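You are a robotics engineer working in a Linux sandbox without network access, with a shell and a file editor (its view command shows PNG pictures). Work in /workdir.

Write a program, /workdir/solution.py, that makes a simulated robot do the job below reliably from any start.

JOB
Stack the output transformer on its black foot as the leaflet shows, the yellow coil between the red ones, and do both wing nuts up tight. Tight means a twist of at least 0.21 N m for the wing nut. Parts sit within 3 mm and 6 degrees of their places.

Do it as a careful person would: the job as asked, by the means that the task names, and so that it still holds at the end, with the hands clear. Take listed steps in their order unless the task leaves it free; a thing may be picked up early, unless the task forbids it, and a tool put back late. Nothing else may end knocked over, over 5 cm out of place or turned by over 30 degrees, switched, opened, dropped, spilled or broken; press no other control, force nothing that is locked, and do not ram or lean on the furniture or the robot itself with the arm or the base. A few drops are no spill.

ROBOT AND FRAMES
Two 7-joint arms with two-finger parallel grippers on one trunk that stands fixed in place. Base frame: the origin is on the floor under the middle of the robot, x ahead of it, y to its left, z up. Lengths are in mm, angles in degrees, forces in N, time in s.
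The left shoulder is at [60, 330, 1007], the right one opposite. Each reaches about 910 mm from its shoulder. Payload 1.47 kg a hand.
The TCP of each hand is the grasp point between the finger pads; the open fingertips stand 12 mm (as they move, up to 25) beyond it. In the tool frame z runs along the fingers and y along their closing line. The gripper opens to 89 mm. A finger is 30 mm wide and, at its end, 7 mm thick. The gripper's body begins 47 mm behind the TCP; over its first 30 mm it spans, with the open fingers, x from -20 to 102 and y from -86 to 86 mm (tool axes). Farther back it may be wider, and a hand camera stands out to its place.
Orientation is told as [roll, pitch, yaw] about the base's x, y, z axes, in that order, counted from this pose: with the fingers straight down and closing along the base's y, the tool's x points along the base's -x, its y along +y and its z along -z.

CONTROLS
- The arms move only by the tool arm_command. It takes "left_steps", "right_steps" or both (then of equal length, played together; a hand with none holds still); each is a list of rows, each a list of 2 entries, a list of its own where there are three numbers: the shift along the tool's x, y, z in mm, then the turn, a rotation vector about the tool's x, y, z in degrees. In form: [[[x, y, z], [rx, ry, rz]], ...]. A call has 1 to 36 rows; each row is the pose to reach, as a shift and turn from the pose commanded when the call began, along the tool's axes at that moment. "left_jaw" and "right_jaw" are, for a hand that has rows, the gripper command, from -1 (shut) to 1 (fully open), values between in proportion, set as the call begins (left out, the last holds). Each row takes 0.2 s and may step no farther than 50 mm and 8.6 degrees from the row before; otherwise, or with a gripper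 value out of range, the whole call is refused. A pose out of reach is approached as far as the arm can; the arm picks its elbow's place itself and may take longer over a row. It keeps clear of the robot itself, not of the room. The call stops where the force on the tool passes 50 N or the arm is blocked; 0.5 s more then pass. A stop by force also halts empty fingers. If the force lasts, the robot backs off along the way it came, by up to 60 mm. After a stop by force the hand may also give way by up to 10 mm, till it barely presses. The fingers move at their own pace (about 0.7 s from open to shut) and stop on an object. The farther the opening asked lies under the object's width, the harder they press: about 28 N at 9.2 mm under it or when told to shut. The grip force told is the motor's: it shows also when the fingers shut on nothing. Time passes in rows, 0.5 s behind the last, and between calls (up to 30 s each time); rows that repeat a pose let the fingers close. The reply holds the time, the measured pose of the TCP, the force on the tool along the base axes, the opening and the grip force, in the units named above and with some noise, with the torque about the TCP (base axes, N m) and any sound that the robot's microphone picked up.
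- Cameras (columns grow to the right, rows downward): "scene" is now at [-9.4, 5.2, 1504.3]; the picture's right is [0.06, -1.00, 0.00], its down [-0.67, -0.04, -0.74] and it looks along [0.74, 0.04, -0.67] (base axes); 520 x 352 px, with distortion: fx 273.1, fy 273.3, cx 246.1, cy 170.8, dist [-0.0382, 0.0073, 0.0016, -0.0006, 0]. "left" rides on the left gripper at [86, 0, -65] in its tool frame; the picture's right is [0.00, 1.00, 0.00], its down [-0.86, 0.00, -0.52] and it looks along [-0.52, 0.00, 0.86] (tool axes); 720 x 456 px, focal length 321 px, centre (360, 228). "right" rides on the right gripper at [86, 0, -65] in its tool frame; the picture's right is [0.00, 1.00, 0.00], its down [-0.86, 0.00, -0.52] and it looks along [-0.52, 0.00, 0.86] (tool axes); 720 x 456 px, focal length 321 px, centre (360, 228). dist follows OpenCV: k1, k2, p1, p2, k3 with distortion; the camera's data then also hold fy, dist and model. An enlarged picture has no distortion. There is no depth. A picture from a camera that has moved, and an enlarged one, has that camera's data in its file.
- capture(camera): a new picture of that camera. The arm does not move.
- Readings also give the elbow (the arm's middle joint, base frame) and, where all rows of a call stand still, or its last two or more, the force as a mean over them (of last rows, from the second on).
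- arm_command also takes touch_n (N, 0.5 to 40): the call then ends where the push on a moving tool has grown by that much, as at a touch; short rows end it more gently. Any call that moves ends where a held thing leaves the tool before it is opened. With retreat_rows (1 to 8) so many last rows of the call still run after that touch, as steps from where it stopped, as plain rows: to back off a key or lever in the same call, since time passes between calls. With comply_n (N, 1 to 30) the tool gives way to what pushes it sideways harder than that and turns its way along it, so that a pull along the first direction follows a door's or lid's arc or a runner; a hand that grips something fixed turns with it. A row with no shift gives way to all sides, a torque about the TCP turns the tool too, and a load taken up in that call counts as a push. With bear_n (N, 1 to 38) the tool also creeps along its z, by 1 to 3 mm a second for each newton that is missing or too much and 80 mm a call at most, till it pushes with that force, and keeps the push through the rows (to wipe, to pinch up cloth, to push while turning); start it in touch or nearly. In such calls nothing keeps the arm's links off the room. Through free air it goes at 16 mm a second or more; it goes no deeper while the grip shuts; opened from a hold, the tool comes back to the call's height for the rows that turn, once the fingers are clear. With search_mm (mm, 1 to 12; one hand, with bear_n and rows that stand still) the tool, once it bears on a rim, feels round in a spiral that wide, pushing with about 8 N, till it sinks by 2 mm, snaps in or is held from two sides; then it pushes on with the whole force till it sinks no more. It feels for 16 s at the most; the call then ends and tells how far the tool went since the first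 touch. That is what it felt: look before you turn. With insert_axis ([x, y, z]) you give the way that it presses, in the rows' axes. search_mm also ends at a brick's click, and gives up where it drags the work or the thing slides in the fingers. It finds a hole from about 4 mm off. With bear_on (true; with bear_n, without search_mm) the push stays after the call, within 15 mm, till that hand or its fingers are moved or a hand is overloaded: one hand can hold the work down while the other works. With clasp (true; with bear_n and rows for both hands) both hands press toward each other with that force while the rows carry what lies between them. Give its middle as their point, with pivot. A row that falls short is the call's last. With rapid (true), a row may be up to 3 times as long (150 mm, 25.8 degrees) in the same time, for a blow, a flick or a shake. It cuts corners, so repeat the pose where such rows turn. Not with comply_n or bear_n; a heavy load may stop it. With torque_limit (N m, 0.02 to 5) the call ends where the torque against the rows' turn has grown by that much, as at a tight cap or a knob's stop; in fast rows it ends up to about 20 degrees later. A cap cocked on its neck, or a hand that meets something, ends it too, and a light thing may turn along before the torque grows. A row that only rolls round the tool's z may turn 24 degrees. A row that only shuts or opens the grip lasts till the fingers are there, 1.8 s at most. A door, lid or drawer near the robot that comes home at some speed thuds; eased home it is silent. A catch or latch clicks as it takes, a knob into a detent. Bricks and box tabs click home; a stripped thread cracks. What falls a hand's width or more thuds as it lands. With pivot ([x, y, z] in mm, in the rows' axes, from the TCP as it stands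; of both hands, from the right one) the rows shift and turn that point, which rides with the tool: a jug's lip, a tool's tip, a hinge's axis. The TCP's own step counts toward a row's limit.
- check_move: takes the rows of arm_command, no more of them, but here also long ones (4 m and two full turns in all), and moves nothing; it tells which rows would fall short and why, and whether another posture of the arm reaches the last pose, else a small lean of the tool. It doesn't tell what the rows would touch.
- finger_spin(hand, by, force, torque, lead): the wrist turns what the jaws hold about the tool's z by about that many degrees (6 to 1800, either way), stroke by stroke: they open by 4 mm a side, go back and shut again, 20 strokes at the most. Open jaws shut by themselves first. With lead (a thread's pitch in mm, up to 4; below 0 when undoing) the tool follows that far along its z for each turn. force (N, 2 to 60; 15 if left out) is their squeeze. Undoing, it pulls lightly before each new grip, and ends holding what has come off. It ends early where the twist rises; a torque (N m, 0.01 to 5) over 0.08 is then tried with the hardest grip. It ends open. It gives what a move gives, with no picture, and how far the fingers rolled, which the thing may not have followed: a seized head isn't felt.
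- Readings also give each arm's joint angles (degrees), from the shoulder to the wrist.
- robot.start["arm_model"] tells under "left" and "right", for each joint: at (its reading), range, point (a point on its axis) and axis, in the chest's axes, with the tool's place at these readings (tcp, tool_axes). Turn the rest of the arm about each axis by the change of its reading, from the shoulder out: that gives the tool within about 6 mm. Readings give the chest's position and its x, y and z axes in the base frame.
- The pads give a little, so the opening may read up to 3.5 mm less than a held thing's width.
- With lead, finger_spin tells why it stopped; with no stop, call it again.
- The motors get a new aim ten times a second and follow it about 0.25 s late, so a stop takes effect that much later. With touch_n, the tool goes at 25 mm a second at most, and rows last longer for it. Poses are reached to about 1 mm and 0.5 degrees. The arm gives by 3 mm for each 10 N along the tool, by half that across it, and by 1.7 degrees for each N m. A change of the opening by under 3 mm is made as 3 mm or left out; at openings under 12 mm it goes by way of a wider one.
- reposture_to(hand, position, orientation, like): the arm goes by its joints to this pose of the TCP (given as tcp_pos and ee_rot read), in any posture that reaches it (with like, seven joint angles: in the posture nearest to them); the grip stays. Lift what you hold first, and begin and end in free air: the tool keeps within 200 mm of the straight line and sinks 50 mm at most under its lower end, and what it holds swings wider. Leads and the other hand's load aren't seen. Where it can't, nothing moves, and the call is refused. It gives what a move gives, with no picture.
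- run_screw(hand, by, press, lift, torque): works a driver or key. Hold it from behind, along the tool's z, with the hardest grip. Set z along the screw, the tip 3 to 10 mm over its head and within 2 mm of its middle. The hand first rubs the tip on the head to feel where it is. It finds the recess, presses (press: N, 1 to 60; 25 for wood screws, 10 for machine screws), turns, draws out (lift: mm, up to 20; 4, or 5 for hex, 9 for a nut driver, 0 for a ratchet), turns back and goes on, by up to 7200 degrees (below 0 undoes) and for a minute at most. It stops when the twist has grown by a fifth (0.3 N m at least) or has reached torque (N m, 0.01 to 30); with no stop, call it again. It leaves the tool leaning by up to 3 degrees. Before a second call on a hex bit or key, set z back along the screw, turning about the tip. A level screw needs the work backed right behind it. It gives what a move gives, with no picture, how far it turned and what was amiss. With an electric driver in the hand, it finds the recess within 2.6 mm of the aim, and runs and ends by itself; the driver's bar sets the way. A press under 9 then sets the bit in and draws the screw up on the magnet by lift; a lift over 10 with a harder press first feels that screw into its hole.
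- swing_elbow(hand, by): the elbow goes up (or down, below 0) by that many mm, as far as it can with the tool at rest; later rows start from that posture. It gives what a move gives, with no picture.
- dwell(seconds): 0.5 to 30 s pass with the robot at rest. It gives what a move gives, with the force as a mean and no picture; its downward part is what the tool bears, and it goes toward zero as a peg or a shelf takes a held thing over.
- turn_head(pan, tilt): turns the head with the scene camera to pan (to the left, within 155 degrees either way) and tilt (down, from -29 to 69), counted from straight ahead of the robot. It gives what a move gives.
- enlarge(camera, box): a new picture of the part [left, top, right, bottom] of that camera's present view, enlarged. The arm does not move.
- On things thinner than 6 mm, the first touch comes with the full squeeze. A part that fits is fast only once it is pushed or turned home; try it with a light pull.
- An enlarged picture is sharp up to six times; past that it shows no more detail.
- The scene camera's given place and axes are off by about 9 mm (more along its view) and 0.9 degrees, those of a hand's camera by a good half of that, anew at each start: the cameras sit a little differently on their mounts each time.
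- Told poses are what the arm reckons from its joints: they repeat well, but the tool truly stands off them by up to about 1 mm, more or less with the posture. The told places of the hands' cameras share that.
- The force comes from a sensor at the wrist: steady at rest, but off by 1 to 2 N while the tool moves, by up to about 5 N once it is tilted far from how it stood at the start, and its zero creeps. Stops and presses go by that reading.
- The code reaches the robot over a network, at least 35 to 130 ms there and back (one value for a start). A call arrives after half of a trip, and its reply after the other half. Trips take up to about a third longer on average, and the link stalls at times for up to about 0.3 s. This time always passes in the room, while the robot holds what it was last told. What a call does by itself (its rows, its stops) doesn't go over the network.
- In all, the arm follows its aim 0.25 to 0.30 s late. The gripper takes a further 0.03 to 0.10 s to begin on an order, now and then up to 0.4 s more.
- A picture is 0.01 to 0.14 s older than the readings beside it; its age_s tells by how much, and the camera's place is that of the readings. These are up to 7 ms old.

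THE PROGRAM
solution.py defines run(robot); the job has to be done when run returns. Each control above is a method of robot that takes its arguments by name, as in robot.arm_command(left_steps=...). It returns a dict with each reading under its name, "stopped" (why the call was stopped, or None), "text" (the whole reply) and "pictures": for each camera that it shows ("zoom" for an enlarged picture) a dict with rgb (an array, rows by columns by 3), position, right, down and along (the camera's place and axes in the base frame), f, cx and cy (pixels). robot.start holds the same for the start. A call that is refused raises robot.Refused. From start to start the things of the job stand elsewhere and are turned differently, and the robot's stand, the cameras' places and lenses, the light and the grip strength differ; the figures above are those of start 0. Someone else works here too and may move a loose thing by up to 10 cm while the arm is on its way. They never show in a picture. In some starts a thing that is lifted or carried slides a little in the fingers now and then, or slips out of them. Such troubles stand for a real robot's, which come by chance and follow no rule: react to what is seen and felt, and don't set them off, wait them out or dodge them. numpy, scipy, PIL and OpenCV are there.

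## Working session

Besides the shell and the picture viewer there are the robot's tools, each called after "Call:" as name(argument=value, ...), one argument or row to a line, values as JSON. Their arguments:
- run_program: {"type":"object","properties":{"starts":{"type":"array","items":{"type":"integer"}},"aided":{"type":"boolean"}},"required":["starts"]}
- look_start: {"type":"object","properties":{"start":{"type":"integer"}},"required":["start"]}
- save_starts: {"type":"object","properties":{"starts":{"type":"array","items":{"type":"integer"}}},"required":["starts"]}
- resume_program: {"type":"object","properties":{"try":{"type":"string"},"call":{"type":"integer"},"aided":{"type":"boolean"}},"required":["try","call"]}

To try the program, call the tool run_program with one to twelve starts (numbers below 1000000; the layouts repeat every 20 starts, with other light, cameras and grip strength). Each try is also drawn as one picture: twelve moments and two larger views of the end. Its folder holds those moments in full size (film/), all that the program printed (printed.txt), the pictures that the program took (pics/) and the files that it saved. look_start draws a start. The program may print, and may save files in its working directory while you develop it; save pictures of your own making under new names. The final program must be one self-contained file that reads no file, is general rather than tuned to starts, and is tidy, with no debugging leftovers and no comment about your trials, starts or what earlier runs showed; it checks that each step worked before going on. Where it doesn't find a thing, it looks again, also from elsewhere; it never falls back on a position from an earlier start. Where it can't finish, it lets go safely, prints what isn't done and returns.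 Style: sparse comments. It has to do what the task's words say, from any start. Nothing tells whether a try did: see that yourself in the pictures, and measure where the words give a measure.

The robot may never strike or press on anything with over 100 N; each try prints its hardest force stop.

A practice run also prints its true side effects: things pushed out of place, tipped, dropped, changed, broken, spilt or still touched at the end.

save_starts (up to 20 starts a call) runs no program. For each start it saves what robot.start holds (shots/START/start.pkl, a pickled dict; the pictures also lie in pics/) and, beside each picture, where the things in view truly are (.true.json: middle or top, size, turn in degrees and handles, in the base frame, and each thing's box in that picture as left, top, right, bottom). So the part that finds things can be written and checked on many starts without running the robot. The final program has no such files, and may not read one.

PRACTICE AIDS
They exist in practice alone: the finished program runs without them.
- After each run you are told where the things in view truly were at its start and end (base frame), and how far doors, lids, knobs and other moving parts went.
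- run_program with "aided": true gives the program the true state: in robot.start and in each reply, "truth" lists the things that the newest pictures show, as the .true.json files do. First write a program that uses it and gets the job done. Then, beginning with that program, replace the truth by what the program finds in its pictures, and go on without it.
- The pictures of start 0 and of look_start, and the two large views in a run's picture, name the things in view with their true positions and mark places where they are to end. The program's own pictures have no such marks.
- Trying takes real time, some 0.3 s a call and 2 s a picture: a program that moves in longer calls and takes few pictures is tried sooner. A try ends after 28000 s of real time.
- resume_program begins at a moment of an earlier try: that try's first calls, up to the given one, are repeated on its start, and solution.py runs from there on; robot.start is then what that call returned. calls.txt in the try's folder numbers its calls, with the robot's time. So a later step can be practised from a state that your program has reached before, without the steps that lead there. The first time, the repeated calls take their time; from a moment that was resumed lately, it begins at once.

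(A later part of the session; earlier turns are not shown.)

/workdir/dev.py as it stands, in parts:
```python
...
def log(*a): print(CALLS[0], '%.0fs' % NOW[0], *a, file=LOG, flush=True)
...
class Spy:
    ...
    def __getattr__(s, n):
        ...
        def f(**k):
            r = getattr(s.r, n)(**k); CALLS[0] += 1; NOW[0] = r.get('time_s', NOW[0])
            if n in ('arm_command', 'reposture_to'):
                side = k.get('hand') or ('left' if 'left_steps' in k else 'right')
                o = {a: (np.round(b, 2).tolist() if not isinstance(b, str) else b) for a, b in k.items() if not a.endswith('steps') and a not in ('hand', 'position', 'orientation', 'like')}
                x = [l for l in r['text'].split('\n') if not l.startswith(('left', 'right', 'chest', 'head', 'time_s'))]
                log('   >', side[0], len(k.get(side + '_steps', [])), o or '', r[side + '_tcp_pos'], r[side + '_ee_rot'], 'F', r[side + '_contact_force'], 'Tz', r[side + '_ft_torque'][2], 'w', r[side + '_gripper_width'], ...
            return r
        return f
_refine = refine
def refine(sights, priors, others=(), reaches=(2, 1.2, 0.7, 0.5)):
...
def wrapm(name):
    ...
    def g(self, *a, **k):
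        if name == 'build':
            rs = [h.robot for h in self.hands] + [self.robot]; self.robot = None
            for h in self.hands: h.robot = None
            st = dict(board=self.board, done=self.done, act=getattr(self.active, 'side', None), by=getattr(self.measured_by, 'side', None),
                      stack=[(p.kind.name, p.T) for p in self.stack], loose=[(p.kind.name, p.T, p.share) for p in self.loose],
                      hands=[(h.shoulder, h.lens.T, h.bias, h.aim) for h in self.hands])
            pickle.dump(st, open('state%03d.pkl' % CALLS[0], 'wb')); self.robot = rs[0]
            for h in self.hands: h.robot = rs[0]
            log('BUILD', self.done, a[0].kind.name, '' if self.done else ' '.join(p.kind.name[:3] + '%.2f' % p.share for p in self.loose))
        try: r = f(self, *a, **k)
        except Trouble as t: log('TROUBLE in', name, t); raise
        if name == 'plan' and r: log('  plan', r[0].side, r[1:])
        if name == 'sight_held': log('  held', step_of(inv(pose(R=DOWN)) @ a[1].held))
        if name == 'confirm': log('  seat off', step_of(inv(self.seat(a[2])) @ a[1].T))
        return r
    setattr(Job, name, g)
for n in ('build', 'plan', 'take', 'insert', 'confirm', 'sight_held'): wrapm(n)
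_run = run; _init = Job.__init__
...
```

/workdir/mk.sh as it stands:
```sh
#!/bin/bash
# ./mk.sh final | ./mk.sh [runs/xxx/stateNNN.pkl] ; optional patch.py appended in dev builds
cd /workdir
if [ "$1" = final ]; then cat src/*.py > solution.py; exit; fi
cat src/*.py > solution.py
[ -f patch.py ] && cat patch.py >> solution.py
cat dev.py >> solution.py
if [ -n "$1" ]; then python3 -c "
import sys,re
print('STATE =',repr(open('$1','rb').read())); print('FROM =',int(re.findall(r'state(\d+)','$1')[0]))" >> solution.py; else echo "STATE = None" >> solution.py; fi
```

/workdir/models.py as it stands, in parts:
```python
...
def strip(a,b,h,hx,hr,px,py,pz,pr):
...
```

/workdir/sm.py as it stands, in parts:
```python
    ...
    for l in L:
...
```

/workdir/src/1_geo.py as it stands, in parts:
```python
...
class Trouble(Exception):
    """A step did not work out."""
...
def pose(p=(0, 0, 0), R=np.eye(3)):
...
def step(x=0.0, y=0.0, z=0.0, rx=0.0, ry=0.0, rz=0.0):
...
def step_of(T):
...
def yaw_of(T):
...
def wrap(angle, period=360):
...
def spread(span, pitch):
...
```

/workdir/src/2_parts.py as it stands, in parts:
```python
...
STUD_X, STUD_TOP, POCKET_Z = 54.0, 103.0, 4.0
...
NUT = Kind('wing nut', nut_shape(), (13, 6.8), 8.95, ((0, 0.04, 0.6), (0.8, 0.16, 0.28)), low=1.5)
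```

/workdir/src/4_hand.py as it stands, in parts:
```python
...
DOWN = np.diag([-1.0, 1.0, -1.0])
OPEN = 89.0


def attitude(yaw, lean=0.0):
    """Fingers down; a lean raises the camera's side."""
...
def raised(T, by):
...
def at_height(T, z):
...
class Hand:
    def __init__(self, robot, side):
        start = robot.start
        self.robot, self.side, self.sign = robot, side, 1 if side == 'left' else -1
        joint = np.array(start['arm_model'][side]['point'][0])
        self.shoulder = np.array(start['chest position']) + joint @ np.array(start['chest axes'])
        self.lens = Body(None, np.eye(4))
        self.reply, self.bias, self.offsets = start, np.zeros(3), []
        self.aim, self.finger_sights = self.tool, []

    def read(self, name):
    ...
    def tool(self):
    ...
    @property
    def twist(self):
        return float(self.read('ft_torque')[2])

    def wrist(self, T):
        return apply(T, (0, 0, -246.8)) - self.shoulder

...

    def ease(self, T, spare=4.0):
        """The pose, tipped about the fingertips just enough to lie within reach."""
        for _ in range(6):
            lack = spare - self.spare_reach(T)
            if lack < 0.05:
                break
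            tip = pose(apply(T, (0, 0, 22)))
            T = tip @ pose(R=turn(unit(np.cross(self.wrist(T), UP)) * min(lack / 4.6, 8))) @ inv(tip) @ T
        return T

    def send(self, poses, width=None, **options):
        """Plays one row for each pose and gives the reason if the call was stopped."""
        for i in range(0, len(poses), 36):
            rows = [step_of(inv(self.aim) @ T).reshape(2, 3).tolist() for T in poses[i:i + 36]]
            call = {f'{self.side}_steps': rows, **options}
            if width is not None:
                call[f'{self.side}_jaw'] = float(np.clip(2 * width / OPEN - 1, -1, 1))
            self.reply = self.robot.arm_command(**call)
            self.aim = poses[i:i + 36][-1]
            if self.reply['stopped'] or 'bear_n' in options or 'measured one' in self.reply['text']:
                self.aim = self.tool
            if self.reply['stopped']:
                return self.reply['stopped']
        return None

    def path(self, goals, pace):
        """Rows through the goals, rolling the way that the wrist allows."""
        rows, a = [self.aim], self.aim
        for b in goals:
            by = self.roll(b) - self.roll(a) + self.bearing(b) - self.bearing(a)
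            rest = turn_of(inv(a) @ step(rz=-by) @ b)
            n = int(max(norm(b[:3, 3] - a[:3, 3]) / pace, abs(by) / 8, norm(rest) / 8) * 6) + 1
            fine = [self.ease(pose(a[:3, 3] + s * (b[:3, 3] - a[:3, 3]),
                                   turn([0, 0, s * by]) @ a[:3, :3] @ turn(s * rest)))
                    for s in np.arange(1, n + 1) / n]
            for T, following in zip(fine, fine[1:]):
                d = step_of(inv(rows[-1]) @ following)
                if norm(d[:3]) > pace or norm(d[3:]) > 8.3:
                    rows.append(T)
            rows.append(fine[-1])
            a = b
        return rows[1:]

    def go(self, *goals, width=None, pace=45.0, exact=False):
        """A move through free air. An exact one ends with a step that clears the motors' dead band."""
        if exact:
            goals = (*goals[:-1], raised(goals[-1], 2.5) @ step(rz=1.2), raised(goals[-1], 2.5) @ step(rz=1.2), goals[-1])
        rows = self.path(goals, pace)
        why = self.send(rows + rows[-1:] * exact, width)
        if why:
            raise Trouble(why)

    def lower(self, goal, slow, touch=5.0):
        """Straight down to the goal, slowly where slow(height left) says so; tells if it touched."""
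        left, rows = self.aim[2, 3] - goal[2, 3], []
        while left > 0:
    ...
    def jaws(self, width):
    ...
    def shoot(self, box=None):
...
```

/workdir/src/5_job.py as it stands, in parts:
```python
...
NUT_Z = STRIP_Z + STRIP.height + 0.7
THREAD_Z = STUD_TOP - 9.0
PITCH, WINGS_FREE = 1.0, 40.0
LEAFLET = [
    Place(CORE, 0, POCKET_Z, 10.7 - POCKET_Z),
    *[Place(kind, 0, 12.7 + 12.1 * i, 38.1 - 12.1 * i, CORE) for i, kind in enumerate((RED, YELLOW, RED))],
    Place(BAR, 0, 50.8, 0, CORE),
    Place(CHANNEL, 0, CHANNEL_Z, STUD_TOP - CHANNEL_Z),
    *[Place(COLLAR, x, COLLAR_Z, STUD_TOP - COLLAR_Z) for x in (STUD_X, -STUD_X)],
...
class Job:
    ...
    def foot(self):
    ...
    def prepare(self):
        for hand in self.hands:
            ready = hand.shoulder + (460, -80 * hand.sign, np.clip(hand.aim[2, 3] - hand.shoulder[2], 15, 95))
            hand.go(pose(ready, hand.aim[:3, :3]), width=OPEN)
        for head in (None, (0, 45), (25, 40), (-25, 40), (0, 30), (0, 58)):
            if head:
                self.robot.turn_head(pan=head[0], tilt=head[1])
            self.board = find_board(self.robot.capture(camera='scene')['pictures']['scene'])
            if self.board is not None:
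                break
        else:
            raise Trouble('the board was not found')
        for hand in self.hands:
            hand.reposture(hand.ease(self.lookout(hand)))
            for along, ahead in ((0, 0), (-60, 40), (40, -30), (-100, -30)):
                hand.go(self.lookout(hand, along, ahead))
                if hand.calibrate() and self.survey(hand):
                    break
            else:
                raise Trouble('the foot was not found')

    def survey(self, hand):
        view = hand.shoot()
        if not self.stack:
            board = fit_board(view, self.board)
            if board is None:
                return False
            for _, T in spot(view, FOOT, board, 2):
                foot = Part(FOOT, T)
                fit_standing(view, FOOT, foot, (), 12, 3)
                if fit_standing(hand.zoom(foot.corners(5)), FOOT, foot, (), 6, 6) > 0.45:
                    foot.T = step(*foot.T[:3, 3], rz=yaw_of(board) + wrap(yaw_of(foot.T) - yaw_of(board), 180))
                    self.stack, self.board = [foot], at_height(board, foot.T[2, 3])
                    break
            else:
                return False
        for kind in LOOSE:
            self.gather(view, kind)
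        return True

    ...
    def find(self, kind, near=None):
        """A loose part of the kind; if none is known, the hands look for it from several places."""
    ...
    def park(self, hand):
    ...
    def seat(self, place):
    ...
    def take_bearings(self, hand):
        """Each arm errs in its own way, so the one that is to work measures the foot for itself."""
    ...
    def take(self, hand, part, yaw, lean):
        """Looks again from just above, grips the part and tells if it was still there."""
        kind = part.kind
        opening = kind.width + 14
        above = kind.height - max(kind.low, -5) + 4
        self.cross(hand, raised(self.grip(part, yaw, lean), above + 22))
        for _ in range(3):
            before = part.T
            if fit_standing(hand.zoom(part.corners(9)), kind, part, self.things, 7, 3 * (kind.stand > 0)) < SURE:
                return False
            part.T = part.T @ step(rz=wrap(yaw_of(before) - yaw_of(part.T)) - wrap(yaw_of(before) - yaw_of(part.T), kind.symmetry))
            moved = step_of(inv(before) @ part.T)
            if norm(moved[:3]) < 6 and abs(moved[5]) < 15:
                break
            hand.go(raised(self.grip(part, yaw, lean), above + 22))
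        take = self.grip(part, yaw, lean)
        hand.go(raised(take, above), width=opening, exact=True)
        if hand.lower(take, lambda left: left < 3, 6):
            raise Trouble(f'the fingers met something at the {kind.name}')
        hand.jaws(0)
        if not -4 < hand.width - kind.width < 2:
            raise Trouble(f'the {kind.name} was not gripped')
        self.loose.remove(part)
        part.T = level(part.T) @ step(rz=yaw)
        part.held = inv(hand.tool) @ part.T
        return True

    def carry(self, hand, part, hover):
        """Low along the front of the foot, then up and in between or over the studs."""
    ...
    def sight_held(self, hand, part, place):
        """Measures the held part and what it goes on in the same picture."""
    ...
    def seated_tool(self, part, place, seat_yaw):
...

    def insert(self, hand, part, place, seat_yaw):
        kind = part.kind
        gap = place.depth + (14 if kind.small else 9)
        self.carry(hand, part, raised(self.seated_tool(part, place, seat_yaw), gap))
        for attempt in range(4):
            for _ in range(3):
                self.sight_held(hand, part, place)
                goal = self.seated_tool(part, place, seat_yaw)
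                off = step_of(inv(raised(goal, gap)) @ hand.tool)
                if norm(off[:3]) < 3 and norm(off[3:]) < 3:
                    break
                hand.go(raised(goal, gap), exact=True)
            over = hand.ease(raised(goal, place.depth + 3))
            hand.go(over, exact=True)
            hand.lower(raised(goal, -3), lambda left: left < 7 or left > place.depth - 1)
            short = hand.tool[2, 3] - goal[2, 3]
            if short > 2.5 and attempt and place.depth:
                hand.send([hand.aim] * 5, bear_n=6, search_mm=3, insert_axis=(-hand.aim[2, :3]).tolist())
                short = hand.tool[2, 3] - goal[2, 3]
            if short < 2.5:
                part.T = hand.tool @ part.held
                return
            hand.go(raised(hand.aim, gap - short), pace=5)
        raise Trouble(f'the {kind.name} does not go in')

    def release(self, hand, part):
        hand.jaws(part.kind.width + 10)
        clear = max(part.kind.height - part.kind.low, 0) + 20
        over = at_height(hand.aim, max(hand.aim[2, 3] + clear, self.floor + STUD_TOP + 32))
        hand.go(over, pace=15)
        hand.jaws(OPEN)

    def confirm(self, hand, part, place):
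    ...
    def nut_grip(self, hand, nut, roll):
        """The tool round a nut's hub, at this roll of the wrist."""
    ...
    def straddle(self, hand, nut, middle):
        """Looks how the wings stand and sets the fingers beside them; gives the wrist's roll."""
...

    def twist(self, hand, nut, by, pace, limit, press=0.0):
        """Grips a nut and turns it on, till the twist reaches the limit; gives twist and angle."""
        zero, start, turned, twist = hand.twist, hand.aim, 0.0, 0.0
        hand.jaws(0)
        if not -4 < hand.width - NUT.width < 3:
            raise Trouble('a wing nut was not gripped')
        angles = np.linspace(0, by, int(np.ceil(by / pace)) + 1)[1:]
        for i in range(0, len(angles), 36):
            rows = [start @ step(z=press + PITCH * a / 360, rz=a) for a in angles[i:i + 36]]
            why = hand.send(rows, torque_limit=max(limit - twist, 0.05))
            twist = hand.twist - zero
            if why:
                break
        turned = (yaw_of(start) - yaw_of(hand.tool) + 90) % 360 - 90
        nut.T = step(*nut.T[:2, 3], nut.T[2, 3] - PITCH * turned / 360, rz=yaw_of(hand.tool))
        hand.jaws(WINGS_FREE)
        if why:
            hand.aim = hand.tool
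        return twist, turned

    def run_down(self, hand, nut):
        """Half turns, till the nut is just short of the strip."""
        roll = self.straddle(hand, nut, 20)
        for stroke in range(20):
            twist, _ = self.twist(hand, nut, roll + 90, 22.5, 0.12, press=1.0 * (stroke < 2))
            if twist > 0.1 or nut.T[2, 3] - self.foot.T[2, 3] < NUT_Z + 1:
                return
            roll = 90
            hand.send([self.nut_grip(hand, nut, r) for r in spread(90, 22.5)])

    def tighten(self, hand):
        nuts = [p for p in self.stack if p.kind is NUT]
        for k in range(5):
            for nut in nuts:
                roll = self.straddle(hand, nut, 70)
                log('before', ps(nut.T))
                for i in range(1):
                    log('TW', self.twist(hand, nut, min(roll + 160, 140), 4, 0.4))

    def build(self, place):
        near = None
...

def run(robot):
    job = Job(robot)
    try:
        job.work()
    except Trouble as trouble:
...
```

View /workdir/pics/m.png

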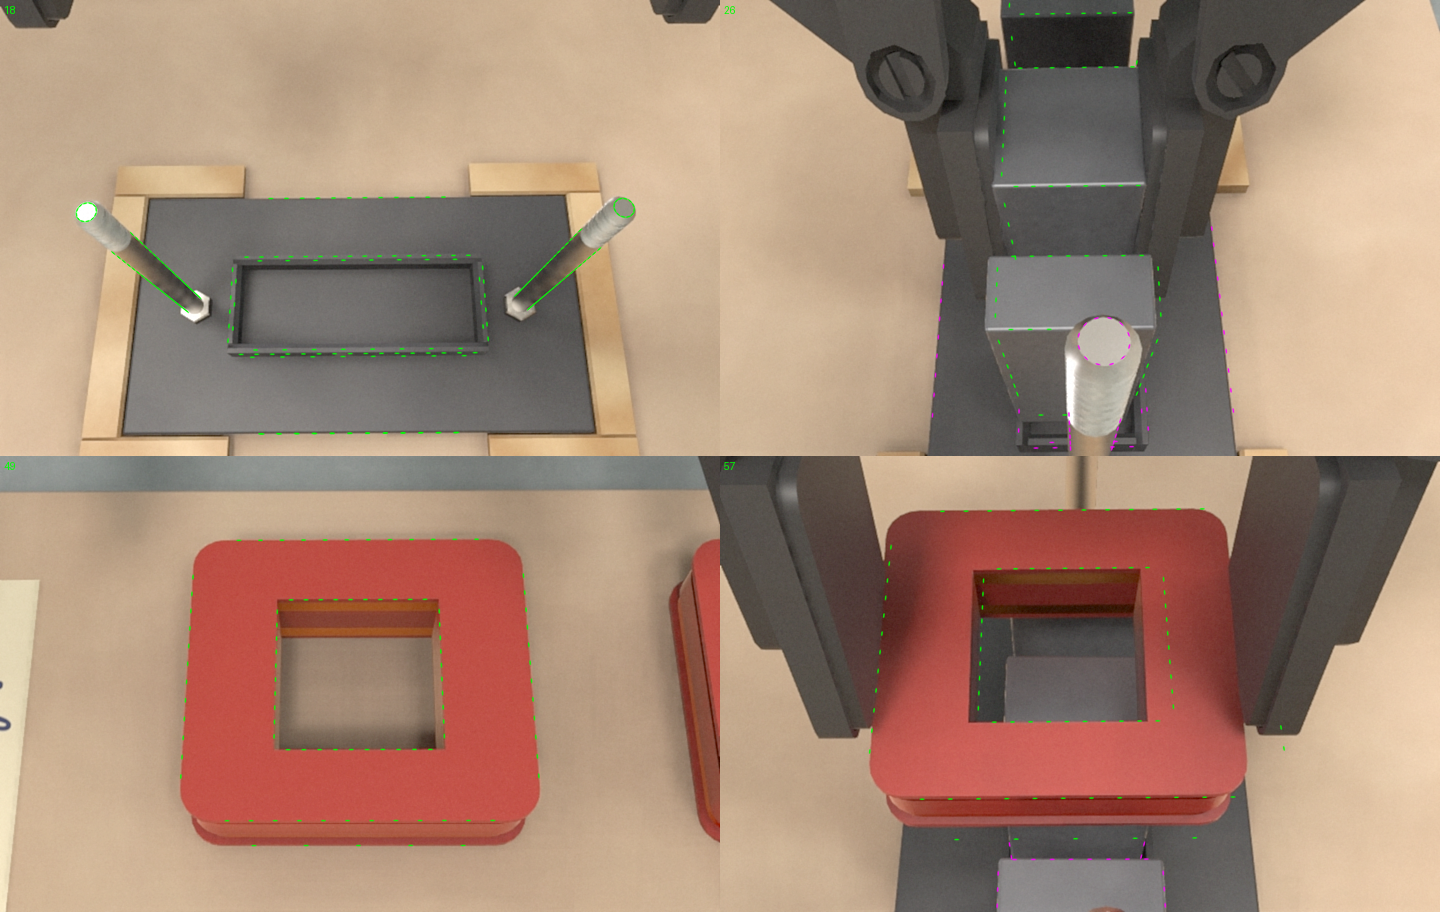

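```bash
cd /workdir
python3 - <<'EOF'
s=open('src/4_hand.py').read()
s=s.replace("OPEN = 89.0\n","OPEN = 89.0\nUNSURE = np.array([0.7, 0.25]) ** 2\n")
s=s.replace("        self.aim, self.finger_sights = self.tool, []\n","        self.aim, self.doubt, self.finger_sights = self.tool, UNSURE, []\n")
s=s.replace("spare=4.0","spare=6.5")
a=s.index("    def send(self"); b=s.index("    def path(self")
s=s[:a]+'''    def send(self, poses, width=None, **options):
        """Plays one row for each pose and gives the reason if the call was stopped."""
        for i in range(0, len(poses), 36):
            batch = poses[i:i + 36]
            call = {f'{self.side}_steps': [step_of(inv(self.aim) @ T).reshape(2, 3).tolist() for T in batch]}
            if width is not None:
                call[f'{self.side}_jaw'] = float(np.clip(2 * width / OPEN - 1, -1, 1))
            self.reply = self.robot.arm_command(**call, **options)
            self.doubt = self.doubt + ((0.004 * norm((batch[-1] - self.aim)[:3, 3])) ** 2 + 0.005, 0.0005)
            self.aim = batch[-1]
            if self.reply['stopped'] or 'bear_n' in options or 'measured one' in self.reply['text']:
                self.aim, self.doubt = self.tool, UNSURE
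            if self.reply['stopped']:
                return self.reply['stopped']
        return None

    def settle(self, noise):
        """Rows count from the commanded pose; readings in free air tell where that lies."""
        gain = self.doubt / (self.doubt + np.square(noise))
        self.aim = self.aim @ step(*np.repeat(gain, 3) * step_of(inv(self.aim) @ self.tool))
        self.doubt = self.doubt * (1 - gain)

'''+s[b:]
s=s.replace('''        if why:
            raise Trouble(why)

    def lower''','''        if why:
            raise Trouble(why)
        self.settle((0.35, 0.12) if exact else (0.8, 0.3))

    def lower''')
s=s.replace('''        self.aim = self.tool
        if self.reply['stopped']:
            raise''','''        self.aim, self.doubt = self.tool, UNSURE
        if self.reply['stopped']:
            raise''')
open('src/4_hand.py','w').write(s)

s=open('src/5_job.py').read()
s=s.replace("            hand.go(pose(ready, hand.aim[:3, :3]), width=OPEN)\n","""            way = np.linspace(hand.aim[:3, 3], ready, int(norm(ready - hand.aim[:3, 3]) / 45) + 2)
            hand.send([pose(p, hand.aim[:3, :3]) for p in way[1:]], OPEN)
""")
s=s.replace('''        part.held = inv(hand.tool) @ part.T
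        return True
''','''        part.held = inv(hand.tool) @ part.T
        part.held = pose(part.held[:3, 3] * (1, 0, 1), inv(attitude(0, lean)))
        return True
''')
a=s.index("    def insert(self"); b=s.index("    def release(self")
s=s[:a]+'''    def insert(self, hand, part, place, seat_yaw):
        kind = part.kind
        gap = place.depth + (14 if kind.small else 9)
        self.carry(hand, part, raised(self.seated_tool(part, place, seat_yaw), gap))
        for attempt in range(4):
            for _ in range(3):
                self.sight_held(hand, part, place)
                goal = self.seated_tool(part, place, seat_yaw)
                off = step_of(inv(raised(goal, gap)) @ hand.tool)
                if norm(off[:3]) < 3 and norm(off[3:]) < 3:
                    break
                hand.go(raised(goal, gap), exact=True)
            hand.go(raised(goal, place.depth + 4), exact=True)
            hand.lower(raised(goal, -3), lambda left: left < 7 or left > place.depth - 1)
            for _ in range(2):
                short = hand.tool[2, 3] - goal[2, 3]
                if 2.5 < short < place.depth + 2 and (place.over_studs or attempt > 0) and hand.holds(kind):
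                    hand.send([hand.aim] * 5, bear_n=6, search_mm=2, insert_axis=(-hand.aim[2, :3]).tolist())
            short = hand.tool[2, 3] - goal[2, 3]
            if not hand.holds(kind):
                raise Trouble(f'the {kind.name} left the fingers')
            if short < 2.5:
                part.T = hand.tool @ part.held
                return
            hand.go(raised(hand.aim, gap - short), pace=5)
            hand.go(raised(goal, gap), exact=True)
        raise Trouble(f'the {kind.name} does not go in')

'''+s[b:]
a=s.index("    def twist(self"); b=s.index("def run(robot)")
s=s[:a]+'''    def twist(self, hand, nut, by, pace, limit, press=0.0):
        """Grips a nut and turns it on; tells if it was stopped by a twist of that limit."""
        start = hand.aim
        hand.jaws(0)
        if not -4 < hand.width - NUT.width < 3:
            raise Trouble('a wing nut was not gripped')
        angles = np.linspace(0, by, int(np.ceil(by / pace)) + 1)[1:]
        why = hand.send([start @ step(z=press + PITCH * a / 360, rz=a) for a in angles], torque_limit=limit)
        turned = (yaw_of(start) - yaw_of(hand.tool) + 90) % 360 - 90
        nut.T = step(*nut.T[:2, 3], nut.T[2, 3] - PITCH * turned / 360, rz=yaw_of(hand.tool))
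        return bool(why)

    def run_down(self, hand, nut):
        """Half turns, till the nut is a little short of the strip."""
        roll = self.straddle(hand, nut, 20)
        nut.T = at_height(nut.T, min(nut.T[2, 3], self.seat(nut.place)[2, 3]))
        for stroke in range(20):
            stopped = self.twist(hand, nut, roll + 90, 22.5, 0.15, press=1.0 * (stroke < 2))
            hand.jaws(WINGS_FREE)
            if stopped or nut.T[2, 3] - self.foot.T[2, 3] < NUT_Z + 1.3:
                return
            roll = 90
            hand.send([self.nut_grip(hand, nut, r) for r in spread(90, 22.5)])

    def tighten(self, hand, nut):
        """Slow strokes till the nut stops, then small steps till the twist at rest shows it tight."""
        for stroke in range(12):
            roll = self.straddle(hand, nut, 70)
            zero, tight = hand.twist, False
            if self.twist(hand, nut, min(roll + 155, 140), 4, 0.25):
                for _ in range(10):
                    hand.send([hand.aim @ step(rz=1.2)] * 2)
                    tight = hand.twist - zero > TIGHT
                    if tight:
                        hand.send([hand.aim @ step(rz=-2)])
                        break
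            hand.jaws(WINGS_FREE)
            if tight:
                return stroke
        raise Trouble('a wing nut does not get tight')

    # ---- the whole job

    def recover(self, hand, part):
        hand.go(at_height(hand.aim, max(hand.aim[2, 3], self.floor + STUD_TOP + 60)), pace=10)
        if hand.holds(part.kind):
            raise Trouble('still holding')
        if part in self.loose:
            self.loose.remove(part)
        hand.jaws(OPEN)
        hand.shoot()

    def build(self, place):
        near = None
        for _ in range(6):
            part = self.find(place.kind, near)
            plan = self.plan(part, place)
            if plan is None:
                raise Trouble(f'the {place.kind.name} is out of reach')
            hand, yaw, lean, seat_yaw = plan
            if hand is not self.measured_by:
                self.take_bearings(hand)
            try:
                self.take(hand, part, yaw, lean)
                self.insert(hand, part, place, seat_yaw)
                self.release(hand, part)
                self.confirm(hand, part, place)
            except Trouble:
                near = hand.tool
                self.recover(hand, part)
                continue
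            if place.kind is NUT:
                self.run_down(hand, part)
            return
        raise Trouble(f'the {place.kind.name} was not placed')

    def work(self):
        if not self.stack:
            self.prepare()
        while self.done < len(LEAFLET):
            self.build(LEAFLET[self.done])
            self.done += 1
        hand, nuts = self.active, self.stack[-2:]
        for nut in (nuts[1], nuts[0], nuts[1]):
            self.tighten(hand, nut)
        self.park(hand)


'''+s[b:]
s=s.replace("PITCH, WINGS_FREE = 1.0, 40.0","PITCH, WINGS_FREE, TIGHT = 1.0, 40.0, 0.36")
s=s.replace('''                return False
            part.T = part.T @ step(rz=wrap(''','''                raise Trouble(f'the {kind.name} is not where it was')
            part.T = part.T @ step(rz=wrap(''').replace('''inv(attitude(0, lean)))
        return True
''','''inv(attitude(0, lean)))
''').replace("if not -4 < hand.width - kind.width < 2:","if not hand.holds(kind):")
open('src/5_job.py','w').write(s)
s=open('src/4_hand.py').read()
s=s.replace('''    def wrist(self''','''    def holds(self, kind):
        return -4 < self.width - kind.width < 2

    def wrist(self''')
open('src/4_hand.py','w').write(s)
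s=open('dev.py').read()
s=s.replace("for n in ('build', 'plan', 'take', 'insert', 'confirm', 'sight_held')","for n in ('build', 'plan', 'take', 'insert', 'confirm', 'sight_held', 'tighten', 'run_down', 'find', 'recover')")
s=s.replace("        if name == 'confirm'","        if name == 'tighten': log('  NOTE TIGHT%d' % r)\n        if name == 'confirm'")
s=s.replace("r[side + '_gripper_width'], ' '.join(x)[:170])","r[side + '_gripper_width'], ' '.join(x)[:230])")
s=s.replace("_refine = refine","""_settle = Hand.settle
def settle(self, noise):
    e = step_of(inv(self.aim) @ self.tool); _settle(self, noise)
    if noise[0] < .5: log('     err', e)
Hand.settle = settle
_refine = refine""")
open('dev.py','w').write(s)
EOF
./mk.sh; python3 -c "import solution"
```

```text
(no output)
```

Call:
run_program(
  starts=[2,3,5,6,7,8,9,10],
)

```text
start 2: the program ran to its end; ended at 747 s after 484 calls; force stops 0; side effects: none; picture: runs/019_start2/film.png
truly, at the start (base frame, mm): three-legged iron core middle [756.0, 170.0, 782.0], turned -90.0 degrees; red coil middle [706.0, 305.0, 763.0], turned -90.0 degrees; yellow coil middle [788.0, 305.0, 763.0], turned -90.0 degrees; red coil middle [624.0, 305.0, 763.0], turned -90.0 degrees; iron bar middle [656.0, 170.0, 771.0], turned -90.0 degrees; steel clamp channel middle [711.0, -260.0, 768.0], turned -90.0 degrees; terminal strip middle [781.0, -260.0, 770.0], turned -90.0 degrees; white collar middle [641.0, -230.0, 764.0], turned -90.0 degrees; white collar middle [641.0, -290.0, 764.0], turned -90.0 degrees; wing nut middle [691.0, -410.0, 766.0], turned -20.0 degrees; wing nut middle [771.0, -410.0, 766.0], turned 10.0 degrees; transformer foot middle [696.0, -50.0, 808.0], turned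 -90.0 degrees; transformer board middle [686.0, -50.0, 758.0], turned -90.0 degrees; folded teal t-shirt middle [707.0, -633.0, 774.0], turned -89.0 degrees; folded teal t-shirt middle [713.0, -628.0, 754.0], turned -91.0 degrees
truly, at the end (base frame, mm): three-legged iron core middle [696.0, -50.0, 786.0], turned -90.0 degrees; red coil middle [696.0, -51.0, 804.0], turned -90.0 degrees; yellow coil middle [695.0, -51.0, 792.0], turned -90.0 degrees; red coil middle [695.0, -51.0, 780.0], turned -90.0 degrees; steel clamp channel middle [696.0, -50.0, 821.0], turned -90.0 degrees; terminal strip middle [697.0, -50.0, 846.0], turned -90.0 degrees; white collar middle [697.0, 3.0, 835.0], turned -61.0 degrees; wing nut middle [695.0, -105.0, 853.0], turned 88.0 degrees; wing nut middle [696.0, 3.0, 855.0], turned -96.0 degrees; teal t-shirt middle [684.0, 491.0, 789.0], its own corners (two of the hem, then the upper outer ends) [[692.0, 398.0, 748.0], [665.0, 502.0, 747.0], [813.0, 411.0, 757.0], [624.0, 422.0, 746.0]], the middle of its top edge [716.0, 602.0, 750.0], 12% lying open; folded teal t-shirt middle [707.0, -633.0, 774.0], turned -89.0 degrees; folded teal t-shirt middle [713.0, -628.0, 754.0], turned -91.0 degrees; transformer foot middle [696.0, -51.0, 808.0], turned -90.0 degrees; transformer board middle [686.0, -50.0, 758.0], turned -90.0 degrees

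start 3: the program ran to its end; ended at 154 s after 85 calls; force stops 1, the hardest at 50 N; side effects: ot coil2 is still touched; picture: runs/019_start3/film.png
truly, at the start (base frame, mm): three-legged iron core middle [756.0, 170.0, 782.0], turned -90.0 degrees; red coil middle [706.0, 305.0, 763.0], turned -90.0 degrees; yellow coil middle [788.0, 305.0, 763.0], turned -90.0 degrees; red coil middle [624.0, 305.0, 763.0], turned -90.0 degrees; iron bar middle [656.0, 170.0, 771.0], turned -90.0 degrees; steel clamp channel middle [711.0, -260.0, 768.0], turned -90.0 degrees; terminal strip middle [781.0, -260.0, 770.0], turned -90.0 degrees; white collar middle [641.0, -230.0, 764.0], turned -90.0 degrees; white collar middle [641.0, -290.0, 764.0], turned -90.0 degrees; wing nut middle [691.0, -410.0, 766.0], turned -20.0 degrees; wing nut middle [771.0, -410.0, 766.0], turned 10.0 degrees; transformer foot middle [696.0, -50.0, 808.0], turned -90.0 degrees; transformer board middle [686.0, -50.0, 758.0], turned -90.0 degrees; folded teal t-shirt middle [707.0, -633.0, 774.0], turned -89.0 degrees; folded teal t-shirt middle [713.0, -628.0, 754.0], turned -91.0 degrees
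truly, at the end (base frame, mm): three-legged iron core middle [696.0, -51.0, 786.0], turned -90.0 degrees; red coil middle [696.0, -51.0, 780.0], turned -90.0 degrees; yellow coil middle [696.0, -52.0, 792.0], turned 90.0 degrees; red coil middle [622.0, -15.0, 900.0], turned -90.0 degrees; iron bar middle [656.0, 170.0, 771.0], turned -90.0 degrees; steel clamp channel middle [711.0, -260.0, 768.0], turned -90.0 degrees; terminal strip middle [781.0, -260.0, 770.0], turned -90.0 degrees; white collar middle [641.0, -230.0, 764.0], turned -90.0 degrees; white collar middle [641.0, -290.0, 764.0], turned -90.0 degrees; transformer foot middle [697.0, -51.0, 808.0], turned -90.0 degrees; transformer board middle [686.0, -50.0, 758.0], turned -90.0 degrees; folded teal t-shirt middle [707.0, -633.0, 774.0], turned -89.0 degrees; folded teal t-shirt middle [713.0, -628.0, 754.0], turned -91.0 degrees; leaflet middle [1053.0, -55.0, 878.0], turned -95.0 degrees
Not done: still holding

start 5: the program ran to its end; ended at 698 s after 389 calls; force stops 0; side effects: none; picture: runs/019_start5/film.png
truly, at the start (base frame, mm): three-legged iron core middle [756.0, 170.0, 782.0], turned -90.0 degrees; red coil middle [706.0, 305.0, 763.0], turned -90.0 degrees; yellow coil middle [788.0, 305.0, 763.0], turned -90.0 degrees; red coil middle [624.0, 305.0, 763.0], turned -90.0 degrees; iron bar middle [656.0, 170.0, 771.0], turned -90.0 degrees; steel clamp channel middle [711.0, -260.0, 768.0], turned -90.0 degrees; terminal strip middle [781.0, -260.0, 770.0], turned -90.0 degrees; white collar middle [641.0, -230.0, 764.0], turned -90.0 degrees; white collar middle [641.0, -290.0, 764.0], turned -90.0 degrees; wing nut middle [691.0, -410.0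, 766.0], turned -20.0 degrees; wing nut middle [771.0, -410.0, 766.0], turned 10.0 degrees
truly, at the end (base frame, mm): three-legged iron core middle [696.0, -51.0, 786.0], turned -90.0 degrees; red coil middle [697.0, -52.0, 780.0], turned -90.0 degrees; yellow coil middle [697.0, -52.0, 792.0], turned -90.0 degrees; red coil middle [696.0, -52.0, 804.0], turned -90.0 degrees; iron bar middle [697.0, -51.0, 818.0], turned -90.0 degrees; steel clamp channel middle [697.0, -51.0, 821.0], turned -90.0 degrees; terminal strip middle [697.0, -51.0, 846.0], turned -90.0 degrees; white collar middle [697.0, 4.0, 834.0], turned -60.0 degrees; wing nut middle [696.0, -105.0, 854.0], turned -89.0 degrees; teal t-shirt middle [684.0, 491.0, 789.0], its own corners (two of the hem, then the upper outer ends) [[692.0, 398.0, 748.0], [665.0, 502.0, 747.0], [813.0, 411.0, 757.0], [624.0, 422.0, 746.0]], the middle of its top edge [716.0, 602.0, 750.0], 12% lying open; folded teal t-shirt middle [707.0, -633.0, 774.0], turned -89.0 degrees; folded teal t-shirt middle [713.0, -628.0, 754.0], turned -91.0 degrees; transformer foot middle [696.0, -51.0, 808.0], turned -90.0 degrees; transformer board middle [686.0, -50.0, 758.0], turned -90.0 degrees

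start 6: the program ran to its end; ended at 712 s after 398 calls; force stops 0; side effects: none; picture: runs/019_start6/film.png
truly, at the start (base frame, mm): three-legged iron core middle [756.0, 170.0, 782.0], turned -90.0 degrees; red coil middle [706.0, 305.0, 763.0], turned -90.0 degrees; yellow coil middle [788.0, 305.0, 763.0], turned -90.0 degrees; red coil middle [624.0, 305.0, 763.0], turned -90.0 degrees; iron bar middle [656.0, 170.0, 771.0], turned -90.0 degrees; steel clamp channel middle [711.0, -260.0, 768.0], turned -90.0 degrees; terminal strip middle [781.0, -260.0, 770.0], turned -90.0 degrees; white collar middle [641.0, -230.0, 764.0], turned -90.0 degrees; white collar middle [641.0, -290.0, 764.0], turned -90.0 degrees; wing nut middle [771.0, -410.0, 766.0], turned 10.0 degrees
truly, at the end (base frame, mm): three-legged iron core middle [696.0, -51.0, 786.0], turned -91.0 degrees; red coil middle [696.0, -51.0, 804.0], turned -91.0 degrees; yellow coil middle [696.0, -51.0, 792.0], turned -90.0 degrees; red coil middle [696.0, -51.0, 780.0], turned -91.0 degrees; iron bar middle [697.0, -50.0, 818.0], turned -90.0 degrees; steel clamp channel middle [697.0, -51.0, 821.0], turned -91.0 degrees; terminal strip middle [697.0, -51.0, 846.0], turned -90.0 degrees; white collar middle [697.0, 4.0, 834.0], turned -61.0 degrees; wing nut middle [695.0, -105.0, 854.0], turned -91.0 degrees; teal t-shirt middle [684.0, 491.0, 789.0], its own corners (two of the hem, then the upper outer ends) [[692.0, 398.0, 748.0], [665.0, 502.0, 747.0], [813.0, 411.0, 757.0], [624.0, 422.0, 746.0]], the middle of its top edge [716.0, 602.0, 750.0], 12% lying open; folded teal t-shirt middle [707.0, -633.0, 774.0], turned -89.0 degrees; folded teal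 t-shirt middle [713.0, -628.0, 754.0], turned -91.0 degrees; transformer foot middle [696.0, -51.0, 808.0], turned -91.0 degrees; transformer board middle [686.0, -50.0, 758.0], turned -90.0 degrees

start 7: the program ran to its end; ended at 727 s after 441 calls; force stops 0; side effects: none; picture: runs/019_start7/film.png
truly, at the start (base frame, mm): three-legged iron core middle [756.0, 170.0, 782.0], turned -90.0 degrees; red coil middle [706.0, 305.0, 763.0], turned -90.0 degrees; yellow coil middle [788.0, 305.0, 763.0], turned -90.0 degrees; red coil middle [624.0, 305.0, 763.0], turned -90.0 degrees; iron bar middle [656.0, 170.0, 771.0], turned -90.0 degrees; steel clamp channel middle [711.0, -260.0, 768.0], turned -90.0 degrees; terminal strip middle [781.0, -260.0, 770.0], turned -90.0 degrees; white collar middle [641.0, -230.0, 764.0], turned -90.0 degrees; white collar middle [641.0, -290.0, 764.0], turned -90.0 degrees; wing nut middle [691.0, -410.0, 766.0], turned -20.0 degrees; wing nut middle [771.0, -410.0, 766.0], turned 10.0 degrees; transformer foot middle [696.0, -50.0, 808.0], turned -90.0 degrees; transformer board middle [686.0, -50.0, 758.0], turned -90.0 degrees
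truly, at the end (base frame, mm): three-legged iron core middle [696.0, -49.0, 786.0], turned -90.0 degrees; red coil middle [696.0, -50.0, 804.0], turned -90.0 degrees; yellow coil middle [696.0, -50.0, 792.0], turned -90.0 degrees; red coil middle [695.0, -50.0, 780.0], turned -90.0 degrees; iron bar middle [696.0, -48.0, 818.0], turned -90.0 degrees; steel clamp channel middle [696.0, -49.0, 821.0], turned -90.0 degrees; terminal strip middle [697.0, -50.0, 846.0], turned -90.0 degrees; white collar middle [697.0, 4.0, 835.0], turned -60.0 degrees; wing nut middle [695.0, -104.0, 853.0], turned 76.0 degrees; wing nut middle [696.0, 4.0, 855.0], turned -111.0 degrees; teal t-shirt middle [683.0, 492.0, 789.0], its own corners (two of the hem, then the upper outer ends) [[692.0, 398.0, 748.0], [664.0, 502.0, 747.0], [812.0, 411.0, 757.0], [624.0, 423.0, 746.0]], the middle of its top edge [716.0, 602.0, 750.0], 12% lying open; folded teal t-shirt middle [707.0, -632.0, 774.0], turned -89.0 degrees; folded teal t-shirt middle [713.0, -628.0, 754.0], turned -91.0 degrees; transformer foot middle [696.0, -50.0, 808.0], turned -90.0 degrees; transformer board middle [686.0, -50.0, 758.0], turned -90.0 degrees

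start 8: the program ran to its end; ended at 723 s after 404 calls; force stops 0; side effects: none; picture: runs/019_start8/film.png
truly, at the start (base frame, mm): three-legged iron core middle [756.0, 170.0, 782.0], turned -90.0 degrees; red coil middle [706.0, 305.0, 763.0], turned -90.0 degrees; yellow coil middle [788.0, 305.0, 763.0], turned -90.0 degrees; red coil middle [624.0, 305.0, 763.0], turned -90.0 degrees; iron bar middle [656.0, 170.0, 771.0], turned -90.0 degrees; steel clamp channel middle [711.0, -260.0, 768.0], turned -90.0 degrees; terminal strip middle [781.0, -260.0, 770.0], turned -90.0 degrees; white collar middle [641.0, -230.0, 764.0], turned -90.0 degrees; white collar middle [641.0, -290.0, 764.0], turned -90.0 degrees; wing nut middle [691.0, -410.0, 766.0], turned -20.0 degrees; wing nut middle [771.0, -410.0, 766.0], turned 10.0 degrees
truly, at the end (base frame, mm): three-legged iron core middle [696.0, -51.0, 786.0], turned -90.0 degrees; red coil middle [696.0, -51.0, 804.0], turned -90.0 degrees; yellow coil middle [696.0, -51.0, 792.0], turned -89.0 degrees; red coil middle [695.0, -51.0, 780.0], turned -90.0 degrees; iron bar middle [696.0, -51.0, 818.0], turned -90.0 degrees; steel clamp channel middle [697.0, -50.0, 821.0], turned -91.0 degrees; terminal strip middle [697.0, -51.0, 846.0], turned -90.0 degrees; wing nut middle [695.0, -105.0, 854.0], turned -95.0 degrees; teal t-shirt middle [684.0, 491.0, 789.0], its own corners (two of the hem, then the upper outer ends) [[692.0, 398.0, 748.0], [665.0, 502.0, 747.0], [813.0, 411.0, 757.0], [624.0, 422.0, 746.0]], the middle of its top edge [716.0, 602.0, 750.0], 12% lying open; folded teal t-shirt middle [707.0, -633.0, 774.0], turned -89.0 degrees; folded teal t-shirt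 middle [713.0, -628.0, 754.0], turned -91.0 degrees; transformer foot middle [696.0, -51.0, 808.0], turned -91.0 degrees; transformer board middle [686.0, -50.0, 758.0], turned -90.0 degrees

start 9: the program ran to its end; ended at 12 s after 13 calls; force stops 0; side effects: none; picture: runs/019_start9/film.png
truly, at the start (base frame, mm): three-legged iron core middle [756.0, 170.0, 782.0], turned -90.0 degrees; red coil middle [706.0, 305.0, 763.0], turned -90.0 degrees; yellow coil middle [788.0, 305.0, 763.0], turned -90.0 degrees; red coil middle [624.0, 305.0, 763.0], turned -90.0 degrees; iron bar middle [656.0, 170.0, 771.0], turned -90.0 degrees; steel clamp channel middle [711.0, -260.0, 768.0], turned -90.0 degrees; terminal strip middle [781.0, -260.0, 770.0], turned -90.0 degrees; white collar middle [641.0, -230.0, 764.0], turned -90.0 degrees; white collar middle [641.0, -290.0, 764.0], turned -90.0 degrees; wing nut middle [691.0, -410.0, 766.0], turned -20.0 degrees; wing nut middle [771.0, -410.0, 766.0], turned 10.0 degrees; transformer foot middle [696.0, -50.0, 808.0], turned -90.0 degrees; transformer board middle [686.0, -50.0, 758.0], turned -90.0 degrees; teal t-shirt middle [684.0, 491.0, 789.0], its own corners (two of the hem, then the upper outer ends) [[692.0, 398.0, 748.0], [665.0, 502.0, 747.0], [813.0, 411.0, 757.0], [624.0, 422.0, 746.0]], the middle of its top edge [716.0, 602.0, 750.0], 12% lying open
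truly, at the end (base frame, mm): three-legged iron core middle [756.0, 170.0, 782.0], turned -90.0 degrees; red coil middle [706.0, 305.0, 763.0], turned -90.0 degrees; yellow coil middle [788.0, 305.0, 763.0], turned -90.0 degrees; red coil middle [624.0, 305.0, 763.0], turned -90.0 degrees; iron bar middle [656.0, 170.0, 771.0], turned -90.0 degrees; steel clamp channel middle [711.0, -260.0, 768.0], turned -90.0 degrees; terminal strip middle [781.0, -260.0, 770.0], turned -90.0 degrees; white collar middle [641.0, -230.0, 764.0], turned -90.0 degrees; white collar middle [641.0, -290.0, 764.0], turned -90.0 degrees; wing nut middle [691.0, -410.0, 766.0], turned -20.0 degrees; wing nut middle [771.0, -410.0, 766.0], turned 10.0 degrees; transformer foot middle [696.0, -50.0, 808.0], turned -90.0 degrees; transformer board middle [686.0, -50.0, 758.0], turned -90.0 degrees; teal t-shirt middle [684.0, 491.0, 789.0], its own corners (two of the hem, then the upper outer ends) [[692.0, 398.0, 748.0], [665.0, 502.0, 747.0], [813.0, 411.0, 757.0], [624.0, 422.0, 746.0]], the middle of its top edge [716.0, 602.0, 750.0], 12% lying open
Not done: the board was not found

start 10: the program ran to its end; ended at 16 s after 20 calls; force stops 0; side effects: none; picture: runs/019_start10/film.png
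truly, at the start (base frame, mm): three-legged iron core middle [756.0, 170.0, 782.0], turned -90.0 degrees; red coil middle [706.0, 305.0, 763.0], turned -90.0 degrees; yellow coil middle [788.0, 305.0, 763.0], turned -90.0 degrees; red coil middle [624.0, 305.0, 763.0], turned -90.0 degrees; iron bar middle [656.0, 170.0, 771.0], turned -90.0 degrees; steel clamp channel middle [711.0, -260.0, 768.0], turned -90.0 degrees; terminal strip middle [781.0, -260.0, 770.0], turned -90.0 degrees; white collar middle [641.0, -230.0, 764.0], turned -90.0 degrees; white collar middle [641.0, -290.0, 764.0], turned -90.0 degrees; wing nut middle [691.0, -410.0, 766.0], turned -20.0 degrees; wing nut middle [771.0, -410.0, 766.0], turned 10.0 degrees; teal t-shirt middle [684.0, 491.0, 789.0], its own corners (two of the hem, then the upper outer ends) [[692.0, 398.0, 748.0], [665.0, 502.0, 747.0], [813.0, 411.0, 757.0], [624.0, 422.0, 746.0]], the middle of its top edge [716.0, 602.0, 750.0], 12% lying open
truly, at the end (base frame, mm): three-legged iron core middle [756.0, 170.0, 782.0], turned -90.0 degrees; red coil middle [706.0, 305.0, 763.0], turned -90.0 degrees; yellow coil middle [788.0, 305.0, 763.0], turned -90.0 degrees; red coil middle [624.0, 305.0, 763.0], turned -90.0 degrees; iron bar middle [656.0, 170.0, 771.0], turned -90.0 degrees; steel clamp channel middle [711.0, -260.0, 768.0], turned -90.0 degrees; terminal strip middle [781.0, -260.0, 770.0], turned -90.0 degrees; white collar middle [641.0, -230.0, 764.0], turned -90.0 degrees; white collar middle [641.0, -290.0, 764.0], turned -90.0 degrees; wing nut middle [691.0, -410.0, 766.0], turned -20.0 degrees; wing nut middle [771.0, -410.0, 766.0], turned 10.0 degrees; transformer foot middle [696.0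, -50.0, 808.0], turned -90.0 degrees; transformer board middle [686.0, -50.0, 758.0], turned -90.0 degrees; leaflet middle [1057.0, 22.0, 878.0], turned -84.0 degrees
Not done: the foot was not found
```

```bash
cd /workdir; python3 sm.py 019
```

```text
019_start10  15s
019_start2 |0cor@14 cor1.13 yel1.33 bar1.38 bar0.96 bar0.84 cha1.39 col1.07 col1.16 str1.28 win1.01 v |1red@31 v |2yel@57 v |3red@71 v |4bar@85 v |5cha@99 v SEARCH@113 |6col@117 v |7col@131 v |8str@145 v |9win@159 v |10win@220 T@235:stopped in row 5 (right hand): the held thing left the tool; v TIGHT6 TIGHT2 TIGHT0 747s
019_start3 |0cor@14 cor1.08 red1.23 red1.42 yel1.30 bar1.32 bar0.90 bar0.95 bar1.01 cha1.46 col1.09 col1.13 str1.19 win1.00 win0.92 v |1red@31 v |2yel@45 T@52:stopped in row 5 (left hand): the held thing left the tool;  v v |3red@77 T@84:stopped in row 14 (left hand): the force on the tool passed  T@85:still holding 154s
019_start5 |0cor@14 cor1.23 red1.39 red1.42 yel1.29 bar1.36 bar0.88 bar0.84 bar0.90 cha1.36 col1.03 col1.07 str1.11 win0.97 win0.86 v |1red@33 v |2yel@47 v |3red@63 v |4bar@77 v |5cha@91 v |6col@108 v |7col@122 v SEARCH@133 |8str@137 v |9win@151 v SEARCH@162 |10win@213 v TIGHT5 TIGHT2 TIGHT0 698s
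019_start6 |0cor@14 red1.40 red1.35 yel1.29 bar1.29 col1.33 cha1.19 col0.98 str1.09 win0.88 v |1red@39 v |2yel@53 v |3red@67 v |4bar@81 v |5cha@95 v SEARCH@109 |6col@113 v SEARCH@124 |7col@128 v |8str@142 v |9win@156 v |10win@217 v TIGHT5 TIGHT2 TIGHT0 712s
019_start7 |0cor@14 cor1.21 red1.41 red1.39 yel1.30 bar1.35 col1.07 bar0.90 bar0.88 cha1.18 col1.01 str1.20 win0.96 v |1red@31 v |2yel@45 v |3red@59 v |4bar@73 v |5cha@87 v SEARCH@101 SEARCH@102 |6col@106 v |7col@120 v |8str@134 v |9win@148 v |10win@209 v TIGHT7 TIGHT1 TIGHT0 727s
019_start8 |0cor@14 cor1.10 red1.32 red1.25 yel1.08 bar1.29 cha0.71 bar0.81 cha1.29 col1.13 col1.14 str1.28 win1.06 v |1red@31 v |2yel@45 v |3red@59 v |4bar@73 v |5cha@87 v |6col@106 v SEARCH@117 |7col@121 v |8str@135 v |9win@149 v |10win@210 v TIGHT5 TIGHT2 TIGHT0 723s
019_start9  4s
```

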